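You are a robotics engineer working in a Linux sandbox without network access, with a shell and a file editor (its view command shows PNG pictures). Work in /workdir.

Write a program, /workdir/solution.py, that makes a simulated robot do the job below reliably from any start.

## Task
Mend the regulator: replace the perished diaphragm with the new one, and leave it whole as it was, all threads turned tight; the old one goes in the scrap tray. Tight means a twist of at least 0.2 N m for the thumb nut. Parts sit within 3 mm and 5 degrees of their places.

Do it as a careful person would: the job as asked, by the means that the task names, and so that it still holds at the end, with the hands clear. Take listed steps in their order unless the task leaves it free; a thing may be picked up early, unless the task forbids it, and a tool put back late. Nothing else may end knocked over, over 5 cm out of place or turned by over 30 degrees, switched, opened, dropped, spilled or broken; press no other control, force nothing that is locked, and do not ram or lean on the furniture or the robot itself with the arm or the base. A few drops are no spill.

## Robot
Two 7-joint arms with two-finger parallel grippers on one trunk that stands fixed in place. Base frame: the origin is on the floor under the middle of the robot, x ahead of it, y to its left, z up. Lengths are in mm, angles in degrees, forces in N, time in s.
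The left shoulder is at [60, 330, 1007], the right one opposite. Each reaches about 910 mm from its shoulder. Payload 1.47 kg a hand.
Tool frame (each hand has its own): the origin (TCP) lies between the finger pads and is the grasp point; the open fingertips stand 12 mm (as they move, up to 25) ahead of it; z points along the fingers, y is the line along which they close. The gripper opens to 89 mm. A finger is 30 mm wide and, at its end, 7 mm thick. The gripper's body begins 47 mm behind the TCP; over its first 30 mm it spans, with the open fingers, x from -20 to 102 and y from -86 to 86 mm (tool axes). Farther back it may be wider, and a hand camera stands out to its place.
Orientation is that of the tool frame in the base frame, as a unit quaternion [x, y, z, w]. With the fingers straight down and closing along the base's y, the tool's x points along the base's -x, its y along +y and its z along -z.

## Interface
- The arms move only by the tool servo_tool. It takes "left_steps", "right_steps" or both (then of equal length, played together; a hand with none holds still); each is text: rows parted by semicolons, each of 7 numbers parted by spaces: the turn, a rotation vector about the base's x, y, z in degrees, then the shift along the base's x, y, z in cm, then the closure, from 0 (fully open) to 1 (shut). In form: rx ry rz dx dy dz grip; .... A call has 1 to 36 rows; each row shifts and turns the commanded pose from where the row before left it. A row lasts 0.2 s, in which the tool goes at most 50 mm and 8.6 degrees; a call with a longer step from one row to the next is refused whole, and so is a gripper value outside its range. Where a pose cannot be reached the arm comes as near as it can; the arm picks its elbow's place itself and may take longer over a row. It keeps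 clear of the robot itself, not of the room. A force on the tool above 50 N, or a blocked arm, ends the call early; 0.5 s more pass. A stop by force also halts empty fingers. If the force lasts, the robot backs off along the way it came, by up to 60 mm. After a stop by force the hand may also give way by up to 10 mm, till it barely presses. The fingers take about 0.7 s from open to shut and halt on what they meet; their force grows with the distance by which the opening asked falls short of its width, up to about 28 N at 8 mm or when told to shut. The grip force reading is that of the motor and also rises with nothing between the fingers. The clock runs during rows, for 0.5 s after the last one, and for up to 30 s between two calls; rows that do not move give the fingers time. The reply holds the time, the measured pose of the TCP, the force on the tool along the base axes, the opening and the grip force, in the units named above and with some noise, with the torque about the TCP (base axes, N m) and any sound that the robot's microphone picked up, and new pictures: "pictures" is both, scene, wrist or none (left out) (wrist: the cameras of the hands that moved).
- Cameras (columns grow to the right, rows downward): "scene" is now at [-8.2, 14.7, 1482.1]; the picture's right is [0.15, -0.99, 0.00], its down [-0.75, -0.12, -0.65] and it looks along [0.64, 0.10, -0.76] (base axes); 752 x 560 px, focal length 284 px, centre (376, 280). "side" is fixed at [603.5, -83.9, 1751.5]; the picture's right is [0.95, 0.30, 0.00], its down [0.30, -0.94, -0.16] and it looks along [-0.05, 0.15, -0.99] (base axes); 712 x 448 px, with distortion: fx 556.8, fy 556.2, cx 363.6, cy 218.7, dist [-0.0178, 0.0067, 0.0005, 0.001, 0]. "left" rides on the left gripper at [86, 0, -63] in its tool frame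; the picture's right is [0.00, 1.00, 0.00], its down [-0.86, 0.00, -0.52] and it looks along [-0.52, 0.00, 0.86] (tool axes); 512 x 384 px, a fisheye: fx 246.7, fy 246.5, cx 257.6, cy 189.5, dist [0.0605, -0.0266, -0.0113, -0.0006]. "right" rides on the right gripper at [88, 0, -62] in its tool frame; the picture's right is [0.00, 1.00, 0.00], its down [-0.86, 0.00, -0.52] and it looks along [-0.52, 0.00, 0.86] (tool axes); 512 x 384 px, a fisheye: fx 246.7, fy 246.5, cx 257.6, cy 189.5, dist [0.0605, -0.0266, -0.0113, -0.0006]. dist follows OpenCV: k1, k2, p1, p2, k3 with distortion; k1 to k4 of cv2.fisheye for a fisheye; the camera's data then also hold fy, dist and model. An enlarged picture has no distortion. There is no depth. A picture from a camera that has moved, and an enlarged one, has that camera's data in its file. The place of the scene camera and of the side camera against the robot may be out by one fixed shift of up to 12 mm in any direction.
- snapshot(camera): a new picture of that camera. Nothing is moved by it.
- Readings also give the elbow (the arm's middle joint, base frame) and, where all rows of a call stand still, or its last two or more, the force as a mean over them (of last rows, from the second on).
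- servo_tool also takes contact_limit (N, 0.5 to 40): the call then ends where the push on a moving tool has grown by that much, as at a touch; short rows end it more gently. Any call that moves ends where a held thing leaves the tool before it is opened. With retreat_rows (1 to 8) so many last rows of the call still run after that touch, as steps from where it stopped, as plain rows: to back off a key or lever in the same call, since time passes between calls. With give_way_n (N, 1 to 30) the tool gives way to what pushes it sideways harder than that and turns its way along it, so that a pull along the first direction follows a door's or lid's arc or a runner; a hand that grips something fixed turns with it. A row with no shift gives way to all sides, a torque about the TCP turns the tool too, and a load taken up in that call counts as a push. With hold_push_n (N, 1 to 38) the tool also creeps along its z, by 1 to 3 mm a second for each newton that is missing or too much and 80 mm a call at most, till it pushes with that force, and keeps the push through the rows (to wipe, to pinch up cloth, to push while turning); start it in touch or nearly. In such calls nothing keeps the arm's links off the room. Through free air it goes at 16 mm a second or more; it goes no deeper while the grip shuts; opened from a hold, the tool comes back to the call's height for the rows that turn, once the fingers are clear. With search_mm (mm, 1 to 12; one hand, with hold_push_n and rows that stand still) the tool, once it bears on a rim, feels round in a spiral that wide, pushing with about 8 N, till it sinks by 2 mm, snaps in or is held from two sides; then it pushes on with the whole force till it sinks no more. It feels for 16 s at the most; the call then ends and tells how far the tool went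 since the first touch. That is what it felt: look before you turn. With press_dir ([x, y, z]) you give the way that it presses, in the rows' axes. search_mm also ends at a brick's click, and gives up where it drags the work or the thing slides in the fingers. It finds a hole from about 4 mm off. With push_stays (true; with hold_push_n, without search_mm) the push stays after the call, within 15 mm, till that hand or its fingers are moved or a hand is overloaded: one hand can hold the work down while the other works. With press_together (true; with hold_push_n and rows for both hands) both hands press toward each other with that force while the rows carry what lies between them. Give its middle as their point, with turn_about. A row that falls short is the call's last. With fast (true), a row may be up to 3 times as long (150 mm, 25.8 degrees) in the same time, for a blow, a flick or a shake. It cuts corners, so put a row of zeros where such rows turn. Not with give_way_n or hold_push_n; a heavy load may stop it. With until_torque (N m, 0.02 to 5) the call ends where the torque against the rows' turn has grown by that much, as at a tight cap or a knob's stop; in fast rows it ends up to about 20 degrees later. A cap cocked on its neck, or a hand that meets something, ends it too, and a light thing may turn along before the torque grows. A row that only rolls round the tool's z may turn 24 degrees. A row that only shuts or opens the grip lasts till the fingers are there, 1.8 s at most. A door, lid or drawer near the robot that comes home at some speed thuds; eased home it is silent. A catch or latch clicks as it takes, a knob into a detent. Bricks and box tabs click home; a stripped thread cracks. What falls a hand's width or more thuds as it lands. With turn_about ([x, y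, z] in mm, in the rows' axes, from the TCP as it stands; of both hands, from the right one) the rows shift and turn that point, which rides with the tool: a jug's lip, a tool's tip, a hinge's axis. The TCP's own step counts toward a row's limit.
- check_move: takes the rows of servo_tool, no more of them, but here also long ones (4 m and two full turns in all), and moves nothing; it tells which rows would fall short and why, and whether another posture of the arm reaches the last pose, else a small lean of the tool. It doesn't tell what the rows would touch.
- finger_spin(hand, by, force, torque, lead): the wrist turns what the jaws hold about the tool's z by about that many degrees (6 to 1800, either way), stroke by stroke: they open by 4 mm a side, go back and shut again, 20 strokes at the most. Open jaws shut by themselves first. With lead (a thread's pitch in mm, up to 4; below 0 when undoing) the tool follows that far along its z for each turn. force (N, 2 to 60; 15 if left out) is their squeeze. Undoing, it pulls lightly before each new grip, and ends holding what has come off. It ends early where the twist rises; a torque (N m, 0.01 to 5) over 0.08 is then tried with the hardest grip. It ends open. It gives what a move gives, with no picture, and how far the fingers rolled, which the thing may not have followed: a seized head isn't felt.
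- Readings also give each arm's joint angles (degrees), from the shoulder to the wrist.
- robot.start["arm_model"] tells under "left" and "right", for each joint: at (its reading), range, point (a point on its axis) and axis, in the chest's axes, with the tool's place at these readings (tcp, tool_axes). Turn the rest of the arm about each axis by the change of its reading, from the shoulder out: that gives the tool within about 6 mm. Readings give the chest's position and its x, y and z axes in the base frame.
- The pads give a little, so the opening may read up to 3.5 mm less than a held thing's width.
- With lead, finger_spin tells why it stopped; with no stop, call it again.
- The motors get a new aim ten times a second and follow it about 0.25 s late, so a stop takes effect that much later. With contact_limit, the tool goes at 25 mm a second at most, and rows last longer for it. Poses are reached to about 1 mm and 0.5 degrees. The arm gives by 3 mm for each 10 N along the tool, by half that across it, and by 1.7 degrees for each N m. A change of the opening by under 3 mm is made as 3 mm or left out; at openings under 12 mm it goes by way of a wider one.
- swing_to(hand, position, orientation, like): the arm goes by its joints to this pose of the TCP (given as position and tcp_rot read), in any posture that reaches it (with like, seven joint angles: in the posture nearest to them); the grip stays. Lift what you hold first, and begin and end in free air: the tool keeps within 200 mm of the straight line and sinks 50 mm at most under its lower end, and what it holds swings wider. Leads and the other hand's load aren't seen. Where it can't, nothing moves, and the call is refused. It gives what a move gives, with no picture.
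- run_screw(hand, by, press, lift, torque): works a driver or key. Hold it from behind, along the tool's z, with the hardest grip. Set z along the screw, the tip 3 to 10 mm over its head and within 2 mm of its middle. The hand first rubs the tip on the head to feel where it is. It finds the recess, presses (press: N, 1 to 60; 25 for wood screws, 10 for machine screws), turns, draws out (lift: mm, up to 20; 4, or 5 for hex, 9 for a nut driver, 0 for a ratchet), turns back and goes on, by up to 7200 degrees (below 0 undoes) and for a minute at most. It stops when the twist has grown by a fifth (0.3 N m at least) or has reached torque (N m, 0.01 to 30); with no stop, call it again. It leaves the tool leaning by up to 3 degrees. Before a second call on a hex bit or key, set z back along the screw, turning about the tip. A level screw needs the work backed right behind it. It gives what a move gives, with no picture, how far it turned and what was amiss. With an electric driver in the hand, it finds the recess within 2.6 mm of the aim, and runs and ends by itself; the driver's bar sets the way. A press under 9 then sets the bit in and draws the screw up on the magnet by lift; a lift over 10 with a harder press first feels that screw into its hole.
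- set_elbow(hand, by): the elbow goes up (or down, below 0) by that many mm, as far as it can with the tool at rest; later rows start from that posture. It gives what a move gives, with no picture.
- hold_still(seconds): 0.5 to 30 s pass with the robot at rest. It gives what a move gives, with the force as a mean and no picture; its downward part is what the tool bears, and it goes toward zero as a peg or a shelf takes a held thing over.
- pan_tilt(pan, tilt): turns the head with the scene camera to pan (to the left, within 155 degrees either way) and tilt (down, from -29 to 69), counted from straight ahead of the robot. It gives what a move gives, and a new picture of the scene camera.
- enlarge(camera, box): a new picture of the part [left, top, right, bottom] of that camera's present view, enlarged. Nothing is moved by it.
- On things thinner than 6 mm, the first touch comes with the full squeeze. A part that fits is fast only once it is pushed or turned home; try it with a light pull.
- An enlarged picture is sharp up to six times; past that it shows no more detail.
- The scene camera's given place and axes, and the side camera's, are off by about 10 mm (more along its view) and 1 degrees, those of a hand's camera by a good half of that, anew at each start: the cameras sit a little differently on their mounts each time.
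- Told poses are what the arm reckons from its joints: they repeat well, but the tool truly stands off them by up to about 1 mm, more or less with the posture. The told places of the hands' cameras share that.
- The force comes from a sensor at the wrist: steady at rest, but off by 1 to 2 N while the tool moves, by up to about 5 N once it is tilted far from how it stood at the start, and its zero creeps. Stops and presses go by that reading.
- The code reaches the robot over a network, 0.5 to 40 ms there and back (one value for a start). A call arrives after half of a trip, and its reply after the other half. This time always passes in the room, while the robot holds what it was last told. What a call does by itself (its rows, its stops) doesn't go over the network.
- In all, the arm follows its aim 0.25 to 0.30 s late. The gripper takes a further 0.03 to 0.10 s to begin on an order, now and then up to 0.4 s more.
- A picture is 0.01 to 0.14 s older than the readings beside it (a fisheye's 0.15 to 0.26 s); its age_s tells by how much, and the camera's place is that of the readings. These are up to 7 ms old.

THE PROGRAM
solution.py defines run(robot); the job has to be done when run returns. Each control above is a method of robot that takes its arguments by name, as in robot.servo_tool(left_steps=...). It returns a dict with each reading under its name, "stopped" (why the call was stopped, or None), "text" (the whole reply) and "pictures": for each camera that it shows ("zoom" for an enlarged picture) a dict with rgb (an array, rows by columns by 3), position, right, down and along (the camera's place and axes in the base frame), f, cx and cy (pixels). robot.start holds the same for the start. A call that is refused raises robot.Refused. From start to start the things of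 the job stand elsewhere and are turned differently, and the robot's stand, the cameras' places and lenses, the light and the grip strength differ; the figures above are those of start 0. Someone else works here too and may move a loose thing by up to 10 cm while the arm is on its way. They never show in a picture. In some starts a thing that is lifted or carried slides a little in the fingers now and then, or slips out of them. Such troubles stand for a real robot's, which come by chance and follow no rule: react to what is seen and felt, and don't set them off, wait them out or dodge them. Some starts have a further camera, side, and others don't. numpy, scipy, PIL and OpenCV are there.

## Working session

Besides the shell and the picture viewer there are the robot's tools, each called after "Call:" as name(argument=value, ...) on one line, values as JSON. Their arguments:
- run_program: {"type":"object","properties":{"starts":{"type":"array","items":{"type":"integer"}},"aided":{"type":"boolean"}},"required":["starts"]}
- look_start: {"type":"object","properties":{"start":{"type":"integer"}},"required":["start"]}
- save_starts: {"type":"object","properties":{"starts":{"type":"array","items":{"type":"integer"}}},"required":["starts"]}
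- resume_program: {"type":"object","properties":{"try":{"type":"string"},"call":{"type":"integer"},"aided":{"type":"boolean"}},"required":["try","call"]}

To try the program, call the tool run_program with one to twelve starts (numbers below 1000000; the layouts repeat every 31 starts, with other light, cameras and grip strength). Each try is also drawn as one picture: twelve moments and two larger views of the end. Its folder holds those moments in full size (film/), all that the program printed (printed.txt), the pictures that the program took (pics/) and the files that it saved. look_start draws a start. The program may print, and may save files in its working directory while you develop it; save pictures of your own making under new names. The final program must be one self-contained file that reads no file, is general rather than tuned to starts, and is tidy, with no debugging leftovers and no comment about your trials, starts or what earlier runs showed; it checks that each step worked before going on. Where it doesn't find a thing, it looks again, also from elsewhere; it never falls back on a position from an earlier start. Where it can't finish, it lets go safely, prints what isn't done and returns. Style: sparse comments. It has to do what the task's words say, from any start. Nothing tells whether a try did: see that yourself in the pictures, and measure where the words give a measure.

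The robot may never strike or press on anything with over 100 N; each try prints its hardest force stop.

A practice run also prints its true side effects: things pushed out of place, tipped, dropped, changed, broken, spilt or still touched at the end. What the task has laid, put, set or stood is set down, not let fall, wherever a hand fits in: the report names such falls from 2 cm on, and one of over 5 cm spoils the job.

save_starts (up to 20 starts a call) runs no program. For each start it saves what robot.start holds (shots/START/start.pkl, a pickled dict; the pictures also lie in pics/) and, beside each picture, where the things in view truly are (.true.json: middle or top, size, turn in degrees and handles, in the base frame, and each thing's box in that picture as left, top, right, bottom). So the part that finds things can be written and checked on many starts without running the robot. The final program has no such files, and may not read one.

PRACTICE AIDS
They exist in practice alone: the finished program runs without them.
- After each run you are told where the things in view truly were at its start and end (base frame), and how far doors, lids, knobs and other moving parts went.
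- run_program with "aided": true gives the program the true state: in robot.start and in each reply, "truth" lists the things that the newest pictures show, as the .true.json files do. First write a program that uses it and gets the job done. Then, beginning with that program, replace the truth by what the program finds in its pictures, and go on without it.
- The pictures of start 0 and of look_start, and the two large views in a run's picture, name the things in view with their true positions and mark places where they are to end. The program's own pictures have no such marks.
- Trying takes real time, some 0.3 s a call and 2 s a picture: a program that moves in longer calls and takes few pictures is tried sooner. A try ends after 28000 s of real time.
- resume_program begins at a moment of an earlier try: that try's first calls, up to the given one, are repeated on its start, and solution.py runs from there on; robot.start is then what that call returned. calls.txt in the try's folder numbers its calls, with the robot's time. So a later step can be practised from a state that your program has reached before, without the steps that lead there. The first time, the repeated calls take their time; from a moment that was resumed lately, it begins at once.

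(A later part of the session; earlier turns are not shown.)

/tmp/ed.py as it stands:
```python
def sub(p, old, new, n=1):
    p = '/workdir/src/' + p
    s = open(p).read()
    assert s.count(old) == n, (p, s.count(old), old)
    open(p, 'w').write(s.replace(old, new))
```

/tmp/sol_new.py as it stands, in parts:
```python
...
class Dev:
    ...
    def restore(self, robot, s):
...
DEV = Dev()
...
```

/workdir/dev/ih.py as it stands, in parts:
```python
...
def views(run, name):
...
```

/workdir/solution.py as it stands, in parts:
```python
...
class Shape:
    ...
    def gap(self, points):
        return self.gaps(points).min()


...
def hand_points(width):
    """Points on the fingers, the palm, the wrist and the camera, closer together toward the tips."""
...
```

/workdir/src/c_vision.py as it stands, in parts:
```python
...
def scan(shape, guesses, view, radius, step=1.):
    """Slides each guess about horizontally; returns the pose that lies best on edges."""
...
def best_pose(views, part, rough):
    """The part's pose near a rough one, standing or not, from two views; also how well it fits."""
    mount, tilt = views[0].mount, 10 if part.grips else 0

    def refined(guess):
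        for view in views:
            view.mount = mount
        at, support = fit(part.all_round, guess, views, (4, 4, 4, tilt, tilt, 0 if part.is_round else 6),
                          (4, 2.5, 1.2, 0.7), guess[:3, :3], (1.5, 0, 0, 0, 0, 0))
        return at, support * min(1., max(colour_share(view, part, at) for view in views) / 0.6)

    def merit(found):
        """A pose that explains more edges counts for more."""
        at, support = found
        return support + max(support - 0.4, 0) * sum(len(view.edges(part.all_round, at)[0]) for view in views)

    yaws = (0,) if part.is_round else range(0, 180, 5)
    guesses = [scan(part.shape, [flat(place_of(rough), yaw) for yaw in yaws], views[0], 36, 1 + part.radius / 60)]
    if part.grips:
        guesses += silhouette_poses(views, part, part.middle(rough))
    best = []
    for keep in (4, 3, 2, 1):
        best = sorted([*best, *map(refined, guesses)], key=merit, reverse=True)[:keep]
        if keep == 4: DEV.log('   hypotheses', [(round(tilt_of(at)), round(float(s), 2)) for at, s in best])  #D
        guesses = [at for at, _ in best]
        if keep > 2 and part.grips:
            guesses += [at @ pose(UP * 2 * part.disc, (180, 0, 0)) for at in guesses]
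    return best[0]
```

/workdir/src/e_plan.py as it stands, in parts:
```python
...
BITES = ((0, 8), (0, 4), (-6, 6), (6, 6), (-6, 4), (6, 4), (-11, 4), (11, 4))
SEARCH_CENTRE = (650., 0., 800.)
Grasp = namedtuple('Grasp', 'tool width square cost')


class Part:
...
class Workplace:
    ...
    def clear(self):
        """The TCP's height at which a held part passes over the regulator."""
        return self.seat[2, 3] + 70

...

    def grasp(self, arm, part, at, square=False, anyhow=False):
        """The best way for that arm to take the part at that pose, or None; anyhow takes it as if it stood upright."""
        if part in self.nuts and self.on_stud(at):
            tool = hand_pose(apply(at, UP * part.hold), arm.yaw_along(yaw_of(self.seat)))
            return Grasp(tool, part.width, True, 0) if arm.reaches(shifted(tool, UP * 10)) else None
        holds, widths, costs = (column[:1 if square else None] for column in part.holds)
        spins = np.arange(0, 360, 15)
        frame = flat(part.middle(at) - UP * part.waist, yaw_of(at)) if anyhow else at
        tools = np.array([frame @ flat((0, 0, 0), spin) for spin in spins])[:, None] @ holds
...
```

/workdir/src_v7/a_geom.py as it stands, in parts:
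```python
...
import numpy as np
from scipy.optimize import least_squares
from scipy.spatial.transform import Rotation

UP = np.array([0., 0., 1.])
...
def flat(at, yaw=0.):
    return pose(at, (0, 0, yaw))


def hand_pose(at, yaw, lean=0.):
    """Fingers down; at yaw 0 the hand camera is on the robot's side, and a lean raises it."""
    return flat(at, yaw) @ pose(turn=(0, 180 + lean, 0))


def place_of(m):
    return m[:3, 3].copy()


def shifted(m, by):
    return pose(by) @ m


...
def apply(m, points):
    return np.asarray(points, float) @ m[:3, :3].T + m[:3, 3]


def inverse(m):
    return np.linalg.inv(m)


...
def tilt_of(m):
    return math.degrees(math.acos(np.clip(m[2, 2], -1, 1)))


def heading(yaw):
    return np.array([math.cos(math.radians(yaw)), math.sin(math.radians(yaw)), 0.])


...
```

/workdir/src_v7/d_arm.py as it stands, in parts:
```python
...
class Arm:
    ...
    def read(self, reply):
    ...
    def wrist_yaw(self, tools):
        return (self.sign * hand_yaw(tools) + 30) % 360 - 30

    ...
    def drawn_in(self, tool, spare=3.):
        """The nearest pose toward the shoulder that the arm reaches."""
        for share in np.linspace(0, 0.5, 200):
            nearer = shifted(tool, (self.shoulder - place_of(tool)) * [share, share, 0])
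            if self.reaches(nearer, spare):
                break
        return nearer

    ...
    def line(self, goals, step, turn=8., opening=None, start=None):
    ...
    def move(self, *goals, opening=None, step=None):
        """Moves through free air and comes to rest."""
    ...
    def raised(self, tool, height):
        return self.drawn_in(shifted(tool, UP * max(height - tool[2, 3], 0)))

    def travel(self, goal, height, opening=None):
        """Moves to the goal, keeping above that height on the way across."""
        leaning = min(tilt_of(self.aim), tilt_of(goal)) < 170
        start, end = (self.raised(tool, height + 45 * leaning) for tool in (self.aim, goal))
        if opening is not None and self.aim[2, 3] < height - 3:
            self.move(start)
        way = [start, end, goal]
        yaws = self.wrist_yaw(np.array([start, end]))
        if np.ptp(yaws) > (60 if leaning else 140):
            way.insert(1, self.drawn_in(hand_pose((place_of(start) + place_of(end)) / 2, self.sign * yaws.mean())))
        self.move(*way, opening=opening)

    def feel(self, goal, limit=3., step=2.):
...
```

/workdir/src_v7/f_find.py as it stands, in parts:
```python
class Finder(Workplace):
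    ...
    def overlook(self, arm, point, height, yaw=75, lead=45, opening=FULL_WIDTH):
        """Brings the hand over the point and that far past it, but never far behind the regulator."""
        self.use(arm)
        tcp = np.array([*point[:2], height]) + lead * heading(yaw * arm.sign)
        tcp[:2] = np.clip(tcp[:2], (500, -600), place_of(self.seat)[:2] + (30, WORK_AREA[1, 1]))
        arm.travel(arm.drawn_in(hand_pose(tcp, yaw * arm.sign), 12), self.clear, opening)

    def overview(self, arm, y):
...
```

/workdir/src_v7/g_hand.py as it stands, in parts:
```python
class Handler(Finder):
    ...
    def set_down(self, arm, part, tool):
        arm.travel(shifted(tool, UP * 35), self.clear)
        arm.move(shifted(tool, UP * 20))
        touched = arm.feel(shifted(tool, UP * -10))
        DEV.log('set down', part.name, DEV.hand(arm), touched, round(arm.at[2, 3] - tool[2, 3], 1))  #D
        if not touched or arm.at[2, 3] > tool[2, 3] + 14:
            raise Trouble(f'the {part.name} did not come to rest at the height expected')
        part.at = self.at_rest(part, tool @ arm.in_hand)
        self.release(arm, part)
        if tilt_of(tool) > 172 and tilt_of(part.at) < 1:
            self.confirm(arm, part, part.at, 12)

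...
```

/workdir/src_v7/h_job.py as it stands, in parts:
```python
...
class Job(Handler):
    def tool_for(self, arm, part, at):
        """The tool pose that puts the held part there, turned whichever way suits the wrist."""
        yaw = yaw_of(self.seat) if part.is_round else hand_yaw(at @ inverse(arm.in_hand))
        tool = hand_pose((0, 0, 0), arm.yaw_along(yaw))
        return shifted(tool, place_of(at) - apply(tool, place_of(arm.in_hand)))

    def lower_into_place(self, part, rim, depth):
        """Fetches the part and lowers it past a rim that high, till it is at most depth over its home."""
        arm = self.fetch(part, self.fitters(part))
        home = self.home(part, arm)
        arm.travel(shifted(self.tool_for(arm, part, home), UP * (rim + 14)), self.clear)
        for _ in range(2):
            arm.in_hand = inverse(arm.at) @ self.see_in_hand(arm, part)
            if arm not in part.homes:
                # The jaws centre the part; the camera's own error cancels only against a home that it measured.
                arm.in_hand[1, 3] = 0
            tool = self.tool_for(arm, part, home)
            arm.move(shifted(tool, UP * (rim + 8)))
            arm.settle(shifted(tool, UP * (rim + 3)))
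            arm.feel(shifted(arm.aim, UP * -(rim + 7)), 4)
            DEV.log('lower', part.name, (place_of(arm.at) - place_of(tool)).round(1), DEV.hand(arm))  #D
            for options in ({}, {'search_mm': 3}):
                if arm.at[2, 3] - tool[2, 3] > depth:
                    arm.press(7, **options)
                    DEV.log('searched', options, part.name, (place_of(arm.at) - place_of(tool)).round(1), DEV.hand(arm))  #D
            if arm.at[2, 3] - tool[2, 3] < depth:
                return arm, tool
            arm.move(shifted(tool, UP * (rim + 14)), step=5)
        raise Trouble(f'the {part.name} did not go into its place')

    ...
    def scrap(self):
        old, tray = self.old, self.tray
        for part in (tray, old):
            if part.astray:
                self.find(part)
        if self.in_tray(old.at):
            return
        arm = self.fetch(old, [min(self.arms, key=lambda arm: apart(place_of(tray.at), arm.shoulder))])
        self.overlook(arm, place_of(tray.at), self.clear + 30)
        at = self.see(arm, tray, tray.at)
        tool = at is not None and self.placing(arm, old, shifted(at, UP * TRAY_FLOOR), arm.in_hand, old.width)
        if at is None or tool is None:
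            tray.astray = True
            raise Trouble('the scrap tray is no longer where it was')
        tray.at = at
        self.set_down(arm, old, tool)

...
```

View /workdir/runs/037_start22/film.png

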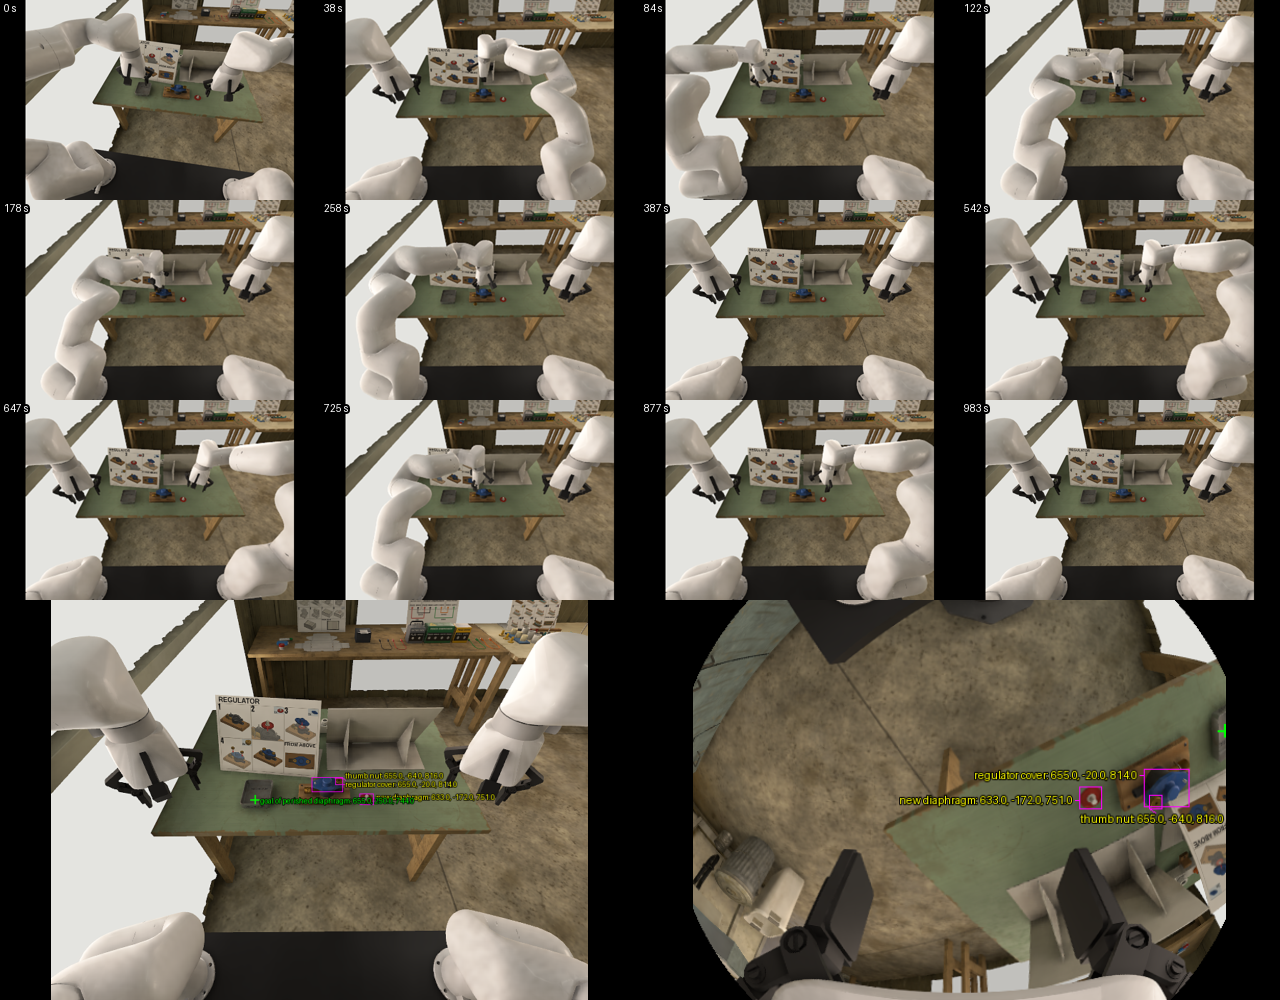

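```bash
cd /workdir && cat /tmp/ed.py; cat > /tmp/e1.py <<'EOF'
exec(open('/tmp/ed.py').read())
sub('d_arm.py', '''    def travel(self, goal, height, opening=None):
        """Moves to the goal, keeping above that height on the way across."""
        leaning = min(tilt_of(self.aim), tilt_of(goal)) < 170
        start, end = (self.raised(tool, height + 45 * leaning) for tool in (self.aim, goal))
        if opening is not None and self.aim[2, 3] < height - 3:
            self.move(start)
        way = [start, end, goal]
        yaws = self.wrist_yaw(np.array([start, end]))
        if np.ptp(yaws) > (60 if leaning else 140):
            way.insert(1, self.drawn_in(hand_pose((place_of(start) + place_of(end)) / 2, self.sign * yaws.mean())))
        self.move(*way, opening=opening)
''', '''    def way(self, start, end):
        """From start to end, through an upright pose if the wrist has far to turn."""
        yaws = self.wrist_yaw(np.array([start, end]))
        middle = self.drawn_in(hand_pose((place_of(start) + place_of(end)) / 2, self.sign * yaws.mean()))
        return [start, middle, end] if np.ptp(yaws) > (60 if leaning(start, end) else 140) else [start, end]

    def travel(self, goal, height, opening):
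        """Moves the empty hand to the goal, keeping above that height on the way across."""
        start, end = (self.raised(tool, height + 45 * leaning(self.aim, goal)) for tool in (self.aim, goal))
        if self.aim[2, 3] < height - 3:
            self.move(start)
        self.move(*self.way(start, end), goal, opening=opening)
''')
sub('a_geom.py', '''def heading(yaw):''', '''def leaning(*tools):
    return min(map(tilt_of, tools)) < 170


def heading(yaw):''')
sub('a_geom.py', '''from scipy.optimize import least_squares
''', '''from scipy.ndimage import maximum_filter1d
from scipy.optimize import least_squares
''')
sub('e_plan.py', '''    def grasp(self, arm, part, at, square=False, anyhow=False):''', '''    def low_way(self, arm, goal):
        """Tool poses that take the held part to the goal just clear of what is in the way, so that it cannot fall far."""
        part = arm.held
        load = np.vstack([hand_points(round(arm.held_width)), apply(arm.in_hand, part.all_round.points)])
        obstacles = self.obstacles(part, part.at)
        tools, heights = [tool for tool, _ in arm.line(arm.way(arm.aim, goal), 15)], []
        for tool in tools:
            points = load @ tool[:3, :3].T + place_of(tool) * [1, 1, 0]
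            height = max(self.bench + CARRY_HEIGHT - points[:, 2].min(), min(arm.aim[2, 3], goal[2, 3]))
            while height < self.clear + 45 and obstacles.gap(points + UP * height) < 28:
                height += 4
            heights.append(height)
        return [*(arm.drawn_in(shifted(tool, UP * (height - tool[2, 3])))
                  for tool, height in zip(tools, maximum_filter1d(heights, 3))), goal]

    def grasp(self, arm, part, at, square=False, anyhow=False):''')
sub('e_plan.py', '''SEARCH_CENTRE = (650., 0., 800.)
''', '''SEARCH_CENTRE = (650., 0., 800.)
# Enough to pass over any loose thing on the bench, wherever it has been put.
CARRY_HEIGHT = 35.
''')
sub('e_plan.py', '''        """The TCP's height at which a held part passes over the regulator."""''', '''        """The TCP's height at which the hand passes well over the regulator."""''')
sub('f_find.py', '''        arm.travel(arm.drawn_in(hand_pose(tcp, yaw * arm.sign), 12), self.clear, opening)
''', '''        goal = arm.drawn_in(hand_pose(tcp, yaw * arm.sign), 12)
        if arm.held:
            arm.move(*self.low_way(arm, goal))
        else:
            arm.travel(goal, self.clear, opening)
''')
sub('g_hand.py', '''        arm.travel(shifted(tool, UP * 35), self.clear)
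''', '''        arm.move(*self.low_way(arm, shifted(tool, UP * CARRY_HEIGHT)))
''')
sub('h_job.py', '''        arm.travel(shifted(self.tool_for(arm, part, home), UP * (rim + 14)), self.clear)
''', '''        arm.move(*self.low_way(arm, shifted(self.tool_for(arm, part, home), UP * (rim + 14))))
''')
sub('h_job.py', '''self.overlook(arm, place_of(tray.at), self.clear + 30)''', '''self.overlook(arm, place_of(tray.at), self.clear - 25, lead=15)''')
sub('c_vision.py', '''    guesses = [scan(part.shape, [flat(place_of(rough), yaw) for yaw in yaws], views[0], 36, 1 + part.radius / 60)]
''', '''    upright = [flat(place_of(rough), yaw) for yaw in yaws]
    guesses = [scan(part.shape, upright, views[0], 36 if part.grips else 70, 1 + part.radius / 60)]
''')
EOF
python3 /tmp/e1.py && grep -n 'travel(' src/*.py dev/p*.py; ./build.sh dev && cp solution.py /tmp/new.py && cp final_v1.py solution.py && time python3 dev/c8.py /tmp/new.py tray 026 032 036 038
```

```text
def sub(p, old, new, n=1):
    p = '/workdir/src/' + p
    s = open(p).read()
    assert s.count(old) == n, (p, s.count(old), old)
    open(p, 'w').write(s.replace(old, new))
src/d_arm.py:143:    def travel(self, goal, height, opening):
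src/f_find.py:45:            arm.travel(goal, self.clear, opening)
src/f_find.py:190:        arm.travel(arm.drawn_in(hand_pose(top + UP * 25, arm.yaw_along(yaw_of(seat)))), self.clear, 0.)
src/g_hand.py:43:        arm.travel(backed_off(grasp.tool, part.height + 14), self.clear, grasp.width + 12)
src/h_job.py:125:        arm.travel(shifted(tool, UP * 22), self.clear, nut.width + 12)
dev/p2.py:13:        arm.travel(goal, job.clear)
1592 solution.py
026_start34/case_044 scrap_tray 0.70 t0 OK 4.2s (0, [1.5, -1.8, -0.5])
026_start39/case_042 scrap_tray 0.68 t0 OK 4.0s (0, [1.4, 0.3, -1.1])
026_start39/case_048 scrap_tray 0.72 t0 OK 3.8s (0, [1.9, 1.1, -1.2])
026_start42/case_044 scrap_tray 0.85 t0 OK 4.0s (0, [-0.7, 0.7, -0.6])
026_start43/case_044 scrap_tray 0.62 t0 OK 3.9s (0, [-0.9, -2.8, -0.3])
026_start44/case_044 scrap_tray 0.72 t0 OK 3.8s (0, [-0.5, 0.6, -0.7])
026_start45/case_044 scrap_tray 0.83 t0 OK 3.8s (0, [0.4, 0.1, -0.3])
026_start46/case_044 scrap_tray 0.81 t0 OK 3.7s (0, [-0.9, 0.5, -0.3])
026_start63/case_046 scrap_tray 0.81 t0 OK 3.7s (0, [0.4, 0.8, -0.2])
026_start64/case_044 scrap_tray 0.74 t0 OK 3.7s (0, [0.3, -0.3, 0.1])
026_start64/case_050 scrap_tray 0.74 t0 OK 3.8s (0, [0.8, 0.1, -0.7])
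026_start65/case_044 scrap_tray 0.65 t0 OK 3.7s (0, [1.1, -1.2, -1.1])
032_start62/case_046 scrap_tray 0.81 t0 OK 4.1s (0, [0.7, 0.6, -0.8])
032_start64/case_044 scrap_tray 0.57 t0 OK 3.7s (0, [1.4, -1.7, -0.4])
032_start64/case_050 scrap_tray 0.58 t0 OK 3.7s (0, [0.6, -2.7, -1.4])
032_start66/case_046 scrap_tray 0.80 t0 OK 3.6s (0, [1.2, 0.3, -0.2])
032_start67/case_046 scrap_tray 0.73 t0 OK 3.6s (0, [-0.1, -0.8, -0.1])
032_start68/case_044 scrap_tray 0.76 t0 OK 3.6s (0, [-0.5, -0.3, -1.1])
032_start68/case_050 scrap_tray 0.56 t0 OK 3.5s (0, [-0.1, -2.2, -1.6])
032_start69/case_046 scrap_tray 0.71 t0 OK 3.6s (0, [0.4, -0.9, -1.2])
032_start70/case_046 scrap_tray 0.77 t0 OK 3.6s (0, [1.2, 0.5, -0.5])
032_start71/case_046 scrap_tray 0.69 t0 OK 3.7s (0, [0.5, -1.2, 0.0])
032_start72/case_046 scrap_tray 0.73 t0 OK 3.9s (0, [-0.3, 0.2, -0.7])
032_start73/case_046 scrap_tray 0.70 t0 OK 3.8s (0, [-0.3, -0.2, -1.0])
036_start100/case_046 scrap_tray 0.80 t0 OK 4.1s (0, [-0.8, 0.4, -0.4])
036_start68/case_044 scrap_tray 0.69 t0 OK 3.8s (0, [-0.4, 0.3, -1.1])
036_start68/case_050 scrap_tray 0.61 t0 OK 3.8s (0, [-0.0, -2.3, -1.4])
036_start75/case_048 scrap_tray 0.79 t0 OK 3.7s (0, [0.5, 1.1, 0.2])
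036_start76/case_046 scrap_tray 0.84 t0 OK 3.8s (0, [0.5, 0.0, -1.2])
036_start77/case_044 scrap_tray 0.80 t0 OK 3.7s (0, [-0.6, 0.6, -0.2])
036_start77/case_050 scrap_tray 0.51 t0 OK 4.3s (0, [2.4, -1.6, -0.6])
036_start93/case_046 scrap_tray 0.82 t0 OK 3.8s (0, [-0.4, 0.7, -0.2])
036_start94/case_048 scrap_tray 0.65 t0 OK 3.7s (0, [1.0, -1.1, -0.7])
036_start95/case_044 scrap_tray 0.57 t0 OK 3.7s (0, [-0.0, -1.0, -1.2])
036_start95/case_050 scrap_tray 0.59 t0 OK 3.7s (0, [-0.1, -1.2, -0.8])
036_start96/case_044 scrap_tray 0.77 t0 OK 3.6s (0, [-0.9, 1.4, -1.2])
036_start96/case_050 scrap_tray 0.61 t0 OK 3.5s (0, [-0.9, -1.4, -1.9])
036_start97/case_044 scrap_tray 0.61 t0 OK 3.7s (0, [-0.2, -0.2, -1.2])
036_start97/case_050 scrap_tray 0.54 t0 OK 3.8s (0, [0.0, -0.5, -1.6])
036_start98/case_046 scrap_tray 0.81 t0 OK 4.0s (0, [-0.8, -0.5, 0.0])
036_start99/case_044 scrap_tray 0.74 t0 OK 3.9s (0, [0.1, 0.6, 0.6])
038_start18/case_046 scrap_tray 0.63 t0 OK 3.6s (0, [0.5, -0.7, -1.0])
038_start18/case_064 scrap_tray 0.50 t0 OK 3.7s (0, [-0.4, -2.2, -1.2])
038_start18/case_068 scrap_tray 0.69 t0 OK 3.8s (0, [0.9, -0.2, -1.3])
038_start18/case_072 scrap_tray 0.55 t0 OK 3.6s (0, [-0.1, -1.3, -1.4])
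038_start20/case_046 scrap_tray 0.91 t0 OK 3.7s (0, [0.5, 0.0, -0.4])
038_start20/case_064 scrap_tray 0.74 t0 OK 3.8s (0, [0.4, -0.0, -1.0])
038_start20/case_068 scrap_tray 0.61 t0 OK 4.0s (0, [0.8, -2.3, -0.4])
038_start20/case_072 scrap_tray 0.77 t0 OK 4.0s (0, [0.4, -0.0, -0.4])
038_start23/case_044 scrap_tray 0.56 t0 OK 4.0s (0, [-1.4, -1.7, 0.3])
038_start23/case_050 scrap_tray 0.57 t0 OK 3.8s (0, [-1.5, 0.1, 0.2])
038_start23/case_068 scrap_tray 0.64 t0 OK 3.8s (0, [-1.7, -0.6, -1.3])
038_start23/case_072 scrap_tray 0.72 t0 OK 3.7s (0, [-2.2, -0.9, 0.7])
038_start23/case_076 scrap_tray 0.60 t0 OK 3.7s (0, [-1.1, -1.7, 0.1])
038_start64/case_044 scrap_tray 0.67 t0 OK 3.8s (0, [0.4, -0.2, -0.6])
038_start64/case_075 scrap_tray 0.73 t0 OK 3.8s (0, [0.8, -2.3, -1.0])
038_start64/case_079 scrap_tray 0.87 t0 OK 3.8s (0, [0.6, -0.4, -0.5])
038_start64/case_083 scrap_tray 0.80 t0 OK 3.7s (0, [0.6, 0.3, -1.0])
real	3m41.793s
user	3m38.528s
sys	0m3.136s
```

```bash
cd /workdir && cat > dev/w1.py <<'EOF'
import sys, time, pickle, glob
exec(open('/tmp/new.py').read())
class R: start = {}; Refused = Exception
def show(job, arm, goal):
    t0 = time.time(); w = job.low_way(arm, goal); dt = time.time() - t0
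    print('%s %.2fs' % (arm.held.name, dt))
    print('   ', ' '.join('(%.0f,%.0f,%.0f)' % tuple(place_of(t @ arm.in_hand) - place_of(job.seat)) for t in w))
fs = sorted(glob.glob('runs/036_start100/state_*'))
for f in fs: 
    s = pickle.load(open(f, 'rb')); print(f, s['t'])
job = DEV.restore(R, pickle.load(open(fs[2], 'rb')))
for part in (job.nuts[0], job.cover, job.old):
    arm = job.arms[0]
    g = job.grasp(arm, part, part.at, square=True) or Grasp(hand_pose(apply(part.at, UP * part.hold), 90), part.width, True, 0)
    arm.held, arm.held_width, arm.in_hand = part, g.width, inverse(g.tool) @ part.at
    arm.aim = shifted(g.tool, UP * 20)
    for d in ((-105, 44), (-30, 160), (0, 255)):
        goal = g.tool.copy(); goal[:3, 3] = place_of(job.seat) + (*d, -60 + part.hold + 35)
        show(job, arm, goal)
    part.astray = True
    if part is job.nuts[0]: job.nuts[1].astray = True
EOF
python3 dev/w1.py
```

```text
runs/036_start100/state_000.pkl 0
runs/036_start100/state_034.pkl 61.3
runs/036_start100/state_056.pkl 102.2
runs/036_start100/state_101.pkl 240.5
runs/036_start100/state_146.pkl 370.2
runs/036_start100/state_161.pkl 395.3
runs/036_start100/state_180.pkl 425.6
runs/036_start100/state_198.pkl 450.9
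runs/036_start100/state_213.pkl 473.1
runs/036_start100/state_260.pkl 613.1
runs/036_start100/state_305.pkl 746.0
runs/036_start100/state_313.pkl 757.3
thumb nut 0.54s
    (0,44,35) (-13,44,35) (-26,44,35) (-39,44,35) (-52,44,35) (-66,44,31) (-79,44,15) (-92,44,-1) (-105,44,-13) (-105,44,-25)
thumb nut 0.45s
    (0,44,35) (-3,57,35) (-6,70,31) (-10,83,27) (-13,96,23) (-17,108,15) (-20,121,-5) (-23,134,-5) (-27,147,-25) (-30,160,-25) (-30,160,-25)
thumb nut 0.47s
    (0,44,35) (0,58,35) (0,72,31) (0,86,27) (0,100,23) (0,114,15) (0,128,-5) (0,142,-5) (0,157,-25) (0,171,-25) (0,185,-25) (0,199,-25) (0,213,-25) (0,227,-25) (0,241,-25) (0,255,-25) (0,255,-25)
cover 0.30s
    (-0,-0,27) (-12,5,27) (-23,10,27) (-35,15,27) (-47,20,27) (-58,24,27) (-70,29,27) (-82,34,7) (-93,39,7) (-105,44,-25) (-105,44,-25)
cover 0.47s
    (-0,-0,27) (-3,13,27) (-5,27,27) (-8,40,27) (-10,53,27) (-13,67,27) (-15,80,27) (-18,93,27) (-20,107,27) (-23,120,27) (-25,133,27) (-28,147,7) (-30,160,-5) (-30,160,-25)
cover 0.46s
    (-0,-0,27) (-0,14,27) (-0,28,27) (-0,42,27) (-0,57,27) (-0,71,27) (-0,85,27) (-0,99,27) (-0,113,27) (-0,128,27) (-0,142,27) (-0,156,7) (-0,170,-5) (-0,184,-5) (-0,198,-25) (-0,212,-25) (-0,227,-25) (-0,241,-25) (-0,255,-25) (-0,255,-25)
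old diaphragm 0.20s
    (-0,-0,27) (-12,5,27) (-23,10,27) (-35,15,27) (-47,20,27) (-58,24,27) (-70,29,7) (-82,34,7) (-93,39,7) (-105,44,-25) (-105,44,-25)
old diaphragm 0.27s
    (-0,-0,27) (-3,13,27) (-5,27,27) (-8,40,27) (-10,53,27) (-13,67,27) (-15,80,27) (-18,93,27) (-20,107,27) (-23,120,7) (-25,133,-5) (-28,147,-5) (-30,160,-25) (-30,160,-25)
old diaphragm 0.28s
    (-0,-0,27) (-0,14,27) (-0,28,27) (-0,42,27) (-0,57,27) (-0,71,27) (-0,85,27) (-0,99,27) (-0,113,27) (-0,128,-5) (-0,142,-5) (-0,156,-5) (-0,170,-25) (-0,184,-25) (-0,198,-25) (-0,212,-25) (-0,227,-25) (-0,241,-25) (-0,255,-25) (-0,255,-25)
```

```bash
cd /workdir && cat > /tmp/e2.py <<'EOF'
exec(open('/tmp/ed.py').read())
sub('e_plan.py', '''arm.line(arm.way(arm.aim, goal), 15)], []''', '''arm.line(arm.way(arm.aim, goal), 10)], []''')
sub('e_plan.py', '''obstacles.gap(points + UP * height) < 28:
                height += 4''', '''obstacles.gap(points + UP * (height - 3)) < 12:
                height += 3''')
EOF
python3 /tmp/e2.py && ./build.sh dev && cp solution.py /tmp/new.py && python3 dev/w1.py | tail -18
```

```text
1592 solution.py
thumb nut 0.63s
    (0,44,29) (-9,44,29) (-17,44,29) (-26,44,29) (-35,44,29) (-44,44,23) (-52,44,11) (-61,44,11) (-70,44,-1) (-79,44,-19) (-87,44,-22) (-96,44,-25) (-105,44,-25) (-105,44,-25)
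thumb nut 0.55s
    (0,44,26) (-2,52,26) (-4,61,26) (-6,69,26) (-8,77,23) (-11,85,11) (-13,94,-4) (-15,102,-4) (-17,110,-4) (-19,119,-7) (-21,127,-25) (-24,135,-25) (-26,143,-25) (-28,152,-25) (-30,160,-25) (-30,160,-25)
thumb nut 0.56s
    (0,44,26) (0,54,26) (0,63,26) (0,73,26) (0,82,17) (0,92,11) (0,102,-4) (0,111,-4) (0,121,-7) (0,130,-25) (0,140,-25) (0,149,-25) (0,159,-25) (0,169,-25) (0,178,-25) (0,188,-25) (0,197,-25) (0,207,-25) (0,217,-25) (0,226,-25) (0,236,-25) (0,245,-25) (0,255,-25) (0,255,-25)
cover 0.46s
    (-0,-0,26) (-8,3,26) (-16,7,26) (-24,10,26) (-32,14,26) (-40,17,26) (-48,20,26) (-57,24,8) (-65,27,8) (-73,30,8) (-81,34,8) (-89,37,-25) (-97,41,-25) (-105,44,-25) (-105,44,-25)
cover 0.77s
    (-0,-0,26) (-2,9,26) (-4,19,26) (-5,28,26) (-7,38,26) (-9,47,26) (-11,56,26) (-12,66,26) (-14,75,26) (-16,85,26) (-18,94,26) (-19,104,26) (-21,113,26) (-23,122,8) (-25,132,8) (-26,141,-4) (-28,151,-4) (-30,160,-4) (-30,160,-25)
cover 0.78s
    (-0,-0,26) (-0,10,26) (-0,20,26) (-0,29,26) (-0,39,26) (-0,49,26) (-0,59,26) (-0,69,26) (-0,78,26) (-0,88,26) (-0,98,26) (-0,108,26) (-0,118,26) (-0,128,8) (-0,137,-4) (-0,147,-4) (-0,157,-4) (-0,167,-4) (-0,177,-25) (-0,186,-25) (-0,196,-25) (-0,206,-25) (-0,216,-25) (-0,226,-25) (-0,235,-25) (-0,245,-25) (-0,255,-25) (-0,255,-25)
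old diaphragm 0.24s
    (-0,-0,23) (-8,3,23) (-16,7,23) (-24,10,23) (-32,14,5) (-40,17,5) (-48,20,5) (-57,24,5) (-65,27,5) (-73,30,5) (-81,34,-25) (-89,37,-25) (-97,41,-25) (-105,44,-25) (-105,44,-25)
old diaphragm 0.40s
    (-0,-0,23) (-2,9,23) (-4,19,23) (-5,28,23) (-7,38,23) (-9,47,23) (-11,56,23) (-12,66,23) (-14,75,23) (-16,85,23) (-18,94,5) (-19,104,5) (-21,113,-7) (-23,122,-7) (-25,132,-7) (-26,141,-25) (-28,151,-25) (-30,160,-25) (-30,160,-25)
old diaphragm 0.39s
    (-0,-0,23) (-0,10,23) (-0,20,23) (-0,29,23) (-0,39,23) (-0,49,23) (-0,59,23) (-0,69,23) (-0,78,23) (-0,88,23) (-0,98,5) (-0,108,-7) (-0,118,-7) (-0,128,-7) (-0,137,-25) (-0,147,-25) (-0,157,-25) (-0,167,-25) (-0,177,-25) (-0,186,-25) (-0,196,-25) (-0,206,-25) (-0,216,-25) (-0,226,-25) (-0,235,-25) (-0,245,-25) (-0,255,-25) (-0,255,-25)
```

Call:
run_program(starts=[22,23,20,39,46,34,35,62,65,71,43,36], aided=true)

```text
start 22: the program ran to its end; ended at 981 s after 398 calls; force stops 0; side effects: none; picture: runs/039_start22/film.png
truly, at the start (base frame, mm): new diaphragm middle [633.0, -172.0, 751.0], turned 46.0 degrees; regulator cover middle [655.0, -20.0, 814.0], turned -90.0 degrees; thumb nut middle [655.0, 24.0, 816.0], turned -90.0 degrees; thumb nut middle [655.0, -64.0, 816.0], turned -90.0 degrees; scrap top [655.0, 250.0, 744.0], turned -90.0 degrees; scrap tray middle [655.0, 250.0, 754.0], turned -90.0 degrees
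truly, at the end (base frame, mm): new diaphragm middle [656.0, -20.0, 806.0], turned 46.0 degrees; regulator cover middle [655.0, -21.0, 814.0], turned -90.0 degrees; thumb nut middle [655.0, 24.0, 816.0], turned -166.0 degrees; thumb nut middle [655.0, -64.0, 816.0], turned 47.0 degrees; perished diaphragm middle [655.0, 248.0, 755.0], turned -85.0 degrees; scrap top [655.0, 250.0, 744.0], turned -90.0 degrees
While taking off the second nut: the thumb nut slipped out of the fingers.
While fitting the cover: the cover is no longer where it was.
Done; the nuts hold 0.33 and 0.33 N m.

start 23: the program ran to its end; ended at 804 s after 329 calls; force stops 0; side effects: none; picture: runs/039_start23/film.png
truly, at the start (base frame, mm): new diaphragm middle [623.0, -422.0, 751.0], turned -98.0 degrees; regulator cover middle [655.0, -120.0, 814.0], turned -90.0 degrees; thumb nut middle [655.0, -76.0, 816.0], turned -90.0 degrees; thumb nut middle [655.0, -164.0, 816.0], turned -90.0 degrees; scrap top [655.0, 150.0, 744.0], turned -90.0 degrees
truly, at the end (base frame, mm): new diaphragm middle [655.0, -121.0, 806.0], turned -98.0 degrees; regulator cover middle [656.0, -120.0, 814.0], turned -90.0 degrees; thumb nut middle [655.0, -76.0, 816.0], turned -77.0 degrees; thumb nut middle [655.0, -164.0, 816.0], turned -77.0 degrees; perished diaphragm middle [655.0, 148.0, 755.0], turned -91.0 degrees; scrap top [655.0, 150.0, 744.0], turned -90.0 degrees
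Done; the nuts hold 0.33 and 0.33 N m.

start 20: the program ran to its end; ended at 839 s after 356 calls; force stops 0; side effects: none; picture: runs/039_start20/film.png
truly, at the start (base frame, mm): new diaphragm middle [643.0, -291.0, 751.0], turned 23.0 degrees; regulator cover middle [655.0, -120.0, 814.0], turned -90.0 degrees; thumb nut middle [655.0, -76.0, 816.0], turned -90.0 degrees; thumb nut middle [655.0, -164.0, 816.0], turned -90.0 degrees; scrap top [655.0, 150.0, 744.0], turned -90.0 degrees
truly, at the end (base frame, mm): new diaphragm middle [654.0, -120.0, 806.0], turned 23.0 degrees; regulator cover middle [655.0, -121.0, 814.0], turned -90.0 degrees; thumb nut middle [655.0, -76.0, 816.0], turned -90.0 degrees; thumb nut middle [655.0, -164.0, 816.0], turned -152.0 degrees; perished diaphragm middle [656.0, 149.0, 755.0], turned -90.0 degrees; scrap top [655.0, 150.0, 744.0], turned -90.0 degrees
While fitting the second nut: the thumb nut is no longer where it was.
While fitting the second nut: the thumb nut slipped out of the fingers.
Done; the nuts hold 0.33 and 0.33 N m.

start 39: the program ran to its end; ended at 888 s after 362 calls; force stops 0; side effects: none; picture: runs/039_start39/film.png
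truly, at the start (base frame, mm): new diaphragm middle [658.0, -162.0, 751.0], turned 103.0 degrees; regulator cover middle [655.0, -20.0, 814.0], turned -90.0 degrees; thumb nut middle [655.0, 24.0, 816.0], turned -90.0 degrees; thumb nut middle [655.0, -64.0, 816.0], turned -90.0 degrees; scrap top [655.0, 250.0, 744.0], turned -90.0 degrees; scrap tray middle [655.0, 250.0, 754.0], turned -90.0 degrees; regulator leaflet middle [853.0, 246.0, 873.0], turned -85.0 degrees
truly, at the end (base frame, mm): new diaphragm middle [656.0, -20.0, 806.0], turned 104.0 degrees; regulator cover middle [655.0, -20.0, 814.0], turned -90.0 degrees; thumb nut middle [655.0, 24.0, 816.0], turned -78.0 degrees; thumb nut middle [655.0, -64.0, 816.0], turned -75.0 degrees; perished diaphragm middle [657.0, 251.0, 755.0], turned -89.0 degrees; scrap top [655.0, 250.0, 744.0], turned -90.0 degrees
While fitting the cover: the cover has shifted between the fingers.
Done; the nuts hold 0.33 and 0.33 N m.

start 46: the program ran to its end; ended at 835 s after 343 calls; force stops 0; side effects: none; picture: runs/039_start46/film.png
truly, at the start (base frame, mm): new diaphragm middle [601.0, -419.0, 751.0], turned -113.0 degrees; regulator cover middle [655.0, -70.0, 814.0], turned -90.0 degrees; thumb nut middle [655.0, -26.0, 816.0], turned -90.0 degrees; thumb nut middle [655.0, -114.0, 816.0], turned -90.0 degrees; scrap top [655.0, 200.0, 744.0], turned -90.0 degrees; scrap tray middle [655.0, 200.0, 754.0], turned -90.0 degrees
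truly, at the end (base frame, mm): new diaphragm middle [655.0, -70.0, 806.0], turned -113.0 degrees; regulator cover middle [655.0, -70.0, 814.0], turned -90.0 degrees; thumb nut middle [655.0, -26.0, 816.0], turned -75.0 degrees; thumb nut middle [655.0, -114.0, 816.0], turned -78.0 degrees; perished diaphragm middle [654.0, 197.0, 755.0], turned -85.0 degrees; scrap top [655.0, 200.0, 744.0], turned -90.0 degrees
While taking off the cover: the cover slipped out of the fingers.
Done; the nuts hold 0.33 and 0.33 N m.

start 34: the program ran to its end; ended at 845 s after 332 calls; force stops 0; side effects: none; picture: runs/039_start34/film.png
truly, at the start (base frame, mm): new diaphragm middle [626.0, -127.0, 751.0], turned 99.0 degrees; regulator cover middle [655.0, 30.0, 814.0], turned -90.0 degrees; thumb nut middle [655.0, 74.0, 816.0], turned -90.0 degrees; thumb nut middle [655.0, -14.0, 816.0], turned -90.0 degrees; scrap top [655.0, 300.0, 744.0], turned -90.0 degrees; scrap tray middle [655.0, 300.0, 754.0], turned -90.0 degrees
truly, at the end (base frame, mm): new diaphragm middle [655.0, 30.0, 806.0], turned 100.0 degrees; regulator cover middle [656.0, 29.0, 814.0], turned -90.0 degrees; thumb nut middle [655.0, 74.0, 816.0], turned -77.0 degrees; thumb nut middle [655.0, -14.0, 816.0], turned -68.0 degrees; perished diaphragm middle [656.0, 297.0, 755.0], turned -89.0 degrees; scrap top [655.0, 300.0, 744.0], turned -90.0 degrees
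While taking off the first nut: the thumb nut slipped out of the fingers.
Done; the nuts hold 0.33 and 0.33 N m.

start 35: the program ran to its end; ended at 907 s after 365 calls; force stops 0; side effects: none; picture: runs/039_start35/film.png
truly, at the start (base frame, mm): new diaphragm middle [608.0, -302.0, 751.0], turned -122.0 degrees; regulator cover middle [655.0, -20.0, 814.0], turned -90.0 degrees; thumb nut middle [655.0, 24.0, 816.0], turned -90.0 degrees; thumb nut middle [655.0, -64.0, 816.0], turned -90.0 degrees; scrap top [655.0, 250.0, 744.0], turned -90.0 degrees; scrap tray middle [655.0, 250.0, 754.0], turned -90.0 degrees
truly, at the end (base frame, mm): new diaphragm middle [656.0, -20.0, 806.0], turned -123.0 degrees; regulator cover middle [656.0, -20.0, 814.0], turned -90.0 degrees; thumb nut middle [655.0, 24.0, 816.0], turned 103.0 degrees; thumb nut middle [655.0, -64.0, 816.0], turned -77.0 degrees; perished diaphragm middle [656.0, 250.0, 755.0], turned -91.0 degrees; scrap top [655.0, 250.0, 744.0], turned -90.0 degrees
While taking off the first nut: the thumb nut slipped out of the fingers.
While fitting the cover: the cover is no longer where it was.
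Done; the nuts hold 0.33 and 0.33 N m.

start 62: the program ran to its end; ended at 840 s after 327 calls; force stops 0; side effects: none; picture: runs/039_start62/film.png
truly, at the start (base frame, mm): new diaphragm middle [608.0, -197.0, 751.0], turned -146.0 degrees; regulator cover middle [655.0, -20.0, 814.0], turned -90.0 degrees; thumb nut middle [655.0, 24.0, 816.0], turned -90.0 degrees; thumb nut middle [655.0, -64.0, 816.0], turned -90.0 degrees; scrap top [655.0, 250.0, 744.0], turned -90.0 degrees; scrap tray middle [655.0, 250.0, 754.0], turned -90.0 degrees
truly, at the end (base frame, mm): new diaphragm middle [654.0, -20.0, 806.0], turned -146.0 degrees; regulator cover middle [654.0, -21.0, 814.0], turned -90.0 degrees; thumb nut middle [655.0, 24.0, 816.0], turned -76.0 degrees; thumb nut middle [655.0, -64.0, 816.0], turned -76.0 degrees; perished diaphragm middle [656.0, 251.0, 755.0], turned -90.0 degrees; scrap top [655.0, 250.0, 744.0], turned -90.0 degrees
Done; the nuts hold 0.33 and 0.33 N m.

start 65: the program ran to its end; ended at 824 s after 329 calls; force stops 0; side effects: none; picture: runs/039_start65/film.png
truly, at the start (base frame, mm): new diaphragm middle [626.0, -127.0, 751.0], turned 99.0 degrees; regulator cover middle [655.0, 30.0, 814.0], turned -90.0 degrees; thumb nut middle [655.0, 74.0, 816.0], turned -90.0 degrees; thumb nut middle [655.0, -14.0, 816.0], turned -90.0 degrees; scrap top [655.0, 300.0, 744.0], turned -90.0 degrees; scrap tray middle [655.0, 300.0, 754.0], turned -90.0 degrees
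truly, at the end (base frame, mm): new diaphragm middle [654.0, 29.0, 806.0], turned 100.0 degrees; regulator cover middle [656.0, 29.0, 814.0], turned -90.0 degrees; thumb nut middle [655.0, 74.0, 816.0], turned -67.0 degrees; thumb nut middle [655.0, -14.0, 816.0], turned -66.0 degrees; perished diaphragm middle [655.0, 298.0, 755.0], turned -91.0 degrees; scrap top [655.0, 300.0, 744.0], turned -90.0 degrees
Done; the nuts hold 0.33 and 0.33 N m.

start 71: the program ran to its end; ended at 822 s after 328 calls; force stops 0; side effects: none; picture: runs/039_start71/film.png
truly, at the start (base frame, mm): new diaphragm middle [641.0, -302.0, 751.0], turned 60.0 degrees; regulator cover middle [655.0, -120.0, 814.0], turned -90.0 degrees; thumb nut middle [655.0, -76.0, 816.0], turned -90.0 degrees; thumb nut middle [655.0, -164.0, 816.0], turned -90.0 degrees; scrap top [655.0, 150.0, 744.0], turned -90.0 degrees; scrap tray middle [655.0, 150.0, 754.0], turned -90.0 degrees
truly, at the end (base frame, mm): new diaphragm middle [655.0, -121.0, 806.0], turned 60.0 degrees; regulator cover middle [656.0, -120.0, 814.0], turned -90.0 degrees; thumb nut middle [655.0, -76.0, 816.0], turned -77.0 degrees; thumb nut middle [655.0, -164.0, 816.0], turned -75.0 degrees; perished diaphragm middle [656.0, 148.0, 755.0], turned 29.0 degrees; scrap top [655.0, 150.0, 744.0], turned -90.0 degrees
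Done; the nuts hold 0.33 and 0.33 N m.

start 43: the program ran to its end; ended at 820 s after 330 calls; force stops 0; side effects: none; picture: runs/039_start43/film.png
truly, at the start (base frame, mm): new diaphragm middle [659.0, -186.0, 751.0], turned 79.0 degrees; regulator cover middle [655.0, -20.0, 814.0], turned -90.0 degrees; thumb nut middle [655.0, 24.0, 816.0], turned -90.0 degrees; thumb nut middle [655.0, -64.0, 816.0], turned -90.0 degrees; scrap top [655.0, 250.0, 744.0], turned -90.0 degrees; scrap tray middle [655.0, 250.0, 754.0], turned -90.0 degrees
truly, at the end (base frame, mm): new diaphragm middle [655.0, -20.0, 806.0], turned 79.0 degrees; regulator cover middle [655.0, -20.0, 814.0], turned -90.0 degrees; thumb nut middle [655.0, 24.0, 816.0], turned -77.0 degrees; thumb nut middle [655.0, -64.0, 816.0], turned -78.0 degrees; perished diaphragm middle [654.0, 249.0, 755.0], turned -89.0 degrees; scrap top [655.0, 250.0, 744.0], turned -90.0 degrees
Done; the nuts hold 0.33 and 0.33 N m.

start 36: the program ran to its end; ended at 776 s after 314 calls; force stops 0; side effects: none; picture: runs/039_start36/film.png
truly, at the start (base frame, mm): new diaphragm middle [593.0, -282.0, 751.0], turned -88.0 degrees; regulator cover middle [655.0, -70.0, 814.0], turned -90.0 degrees; thumb nut middle [655.0, -26.0, 816.0], turned -90.0 degrees; thumb nut middle [655.0, -114.0, 816.0], turned -90.0 degrees; scrap top [655.0, 200.0, 744.0], turned -90.0 degrees; scrap tray middle [655.0, 200.0, 754.0], turned -90.0 degrees
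truly, at the end (base frame, mm): new diaphragm middle [654.0, -70.0, 806.0], turned -88.0 degrees; regulator cover middle [655.0, -70.0, 814.0], turned -90.0 degrees; thumb nut middle [655.0, -26.0, 816.0], turned -69.0 degrees; thumb nut middle [655.0, -114.0, 816.0], turned -76.0 degrees; perished diaphragm middle [654.0, 201.0, 755.0], turned -84.0 degrees; scrap top [655.0, 200.0, 744.0], turned -90.0 degrees
Done; the nuts hold 0.33 and 0.33 N m.
```

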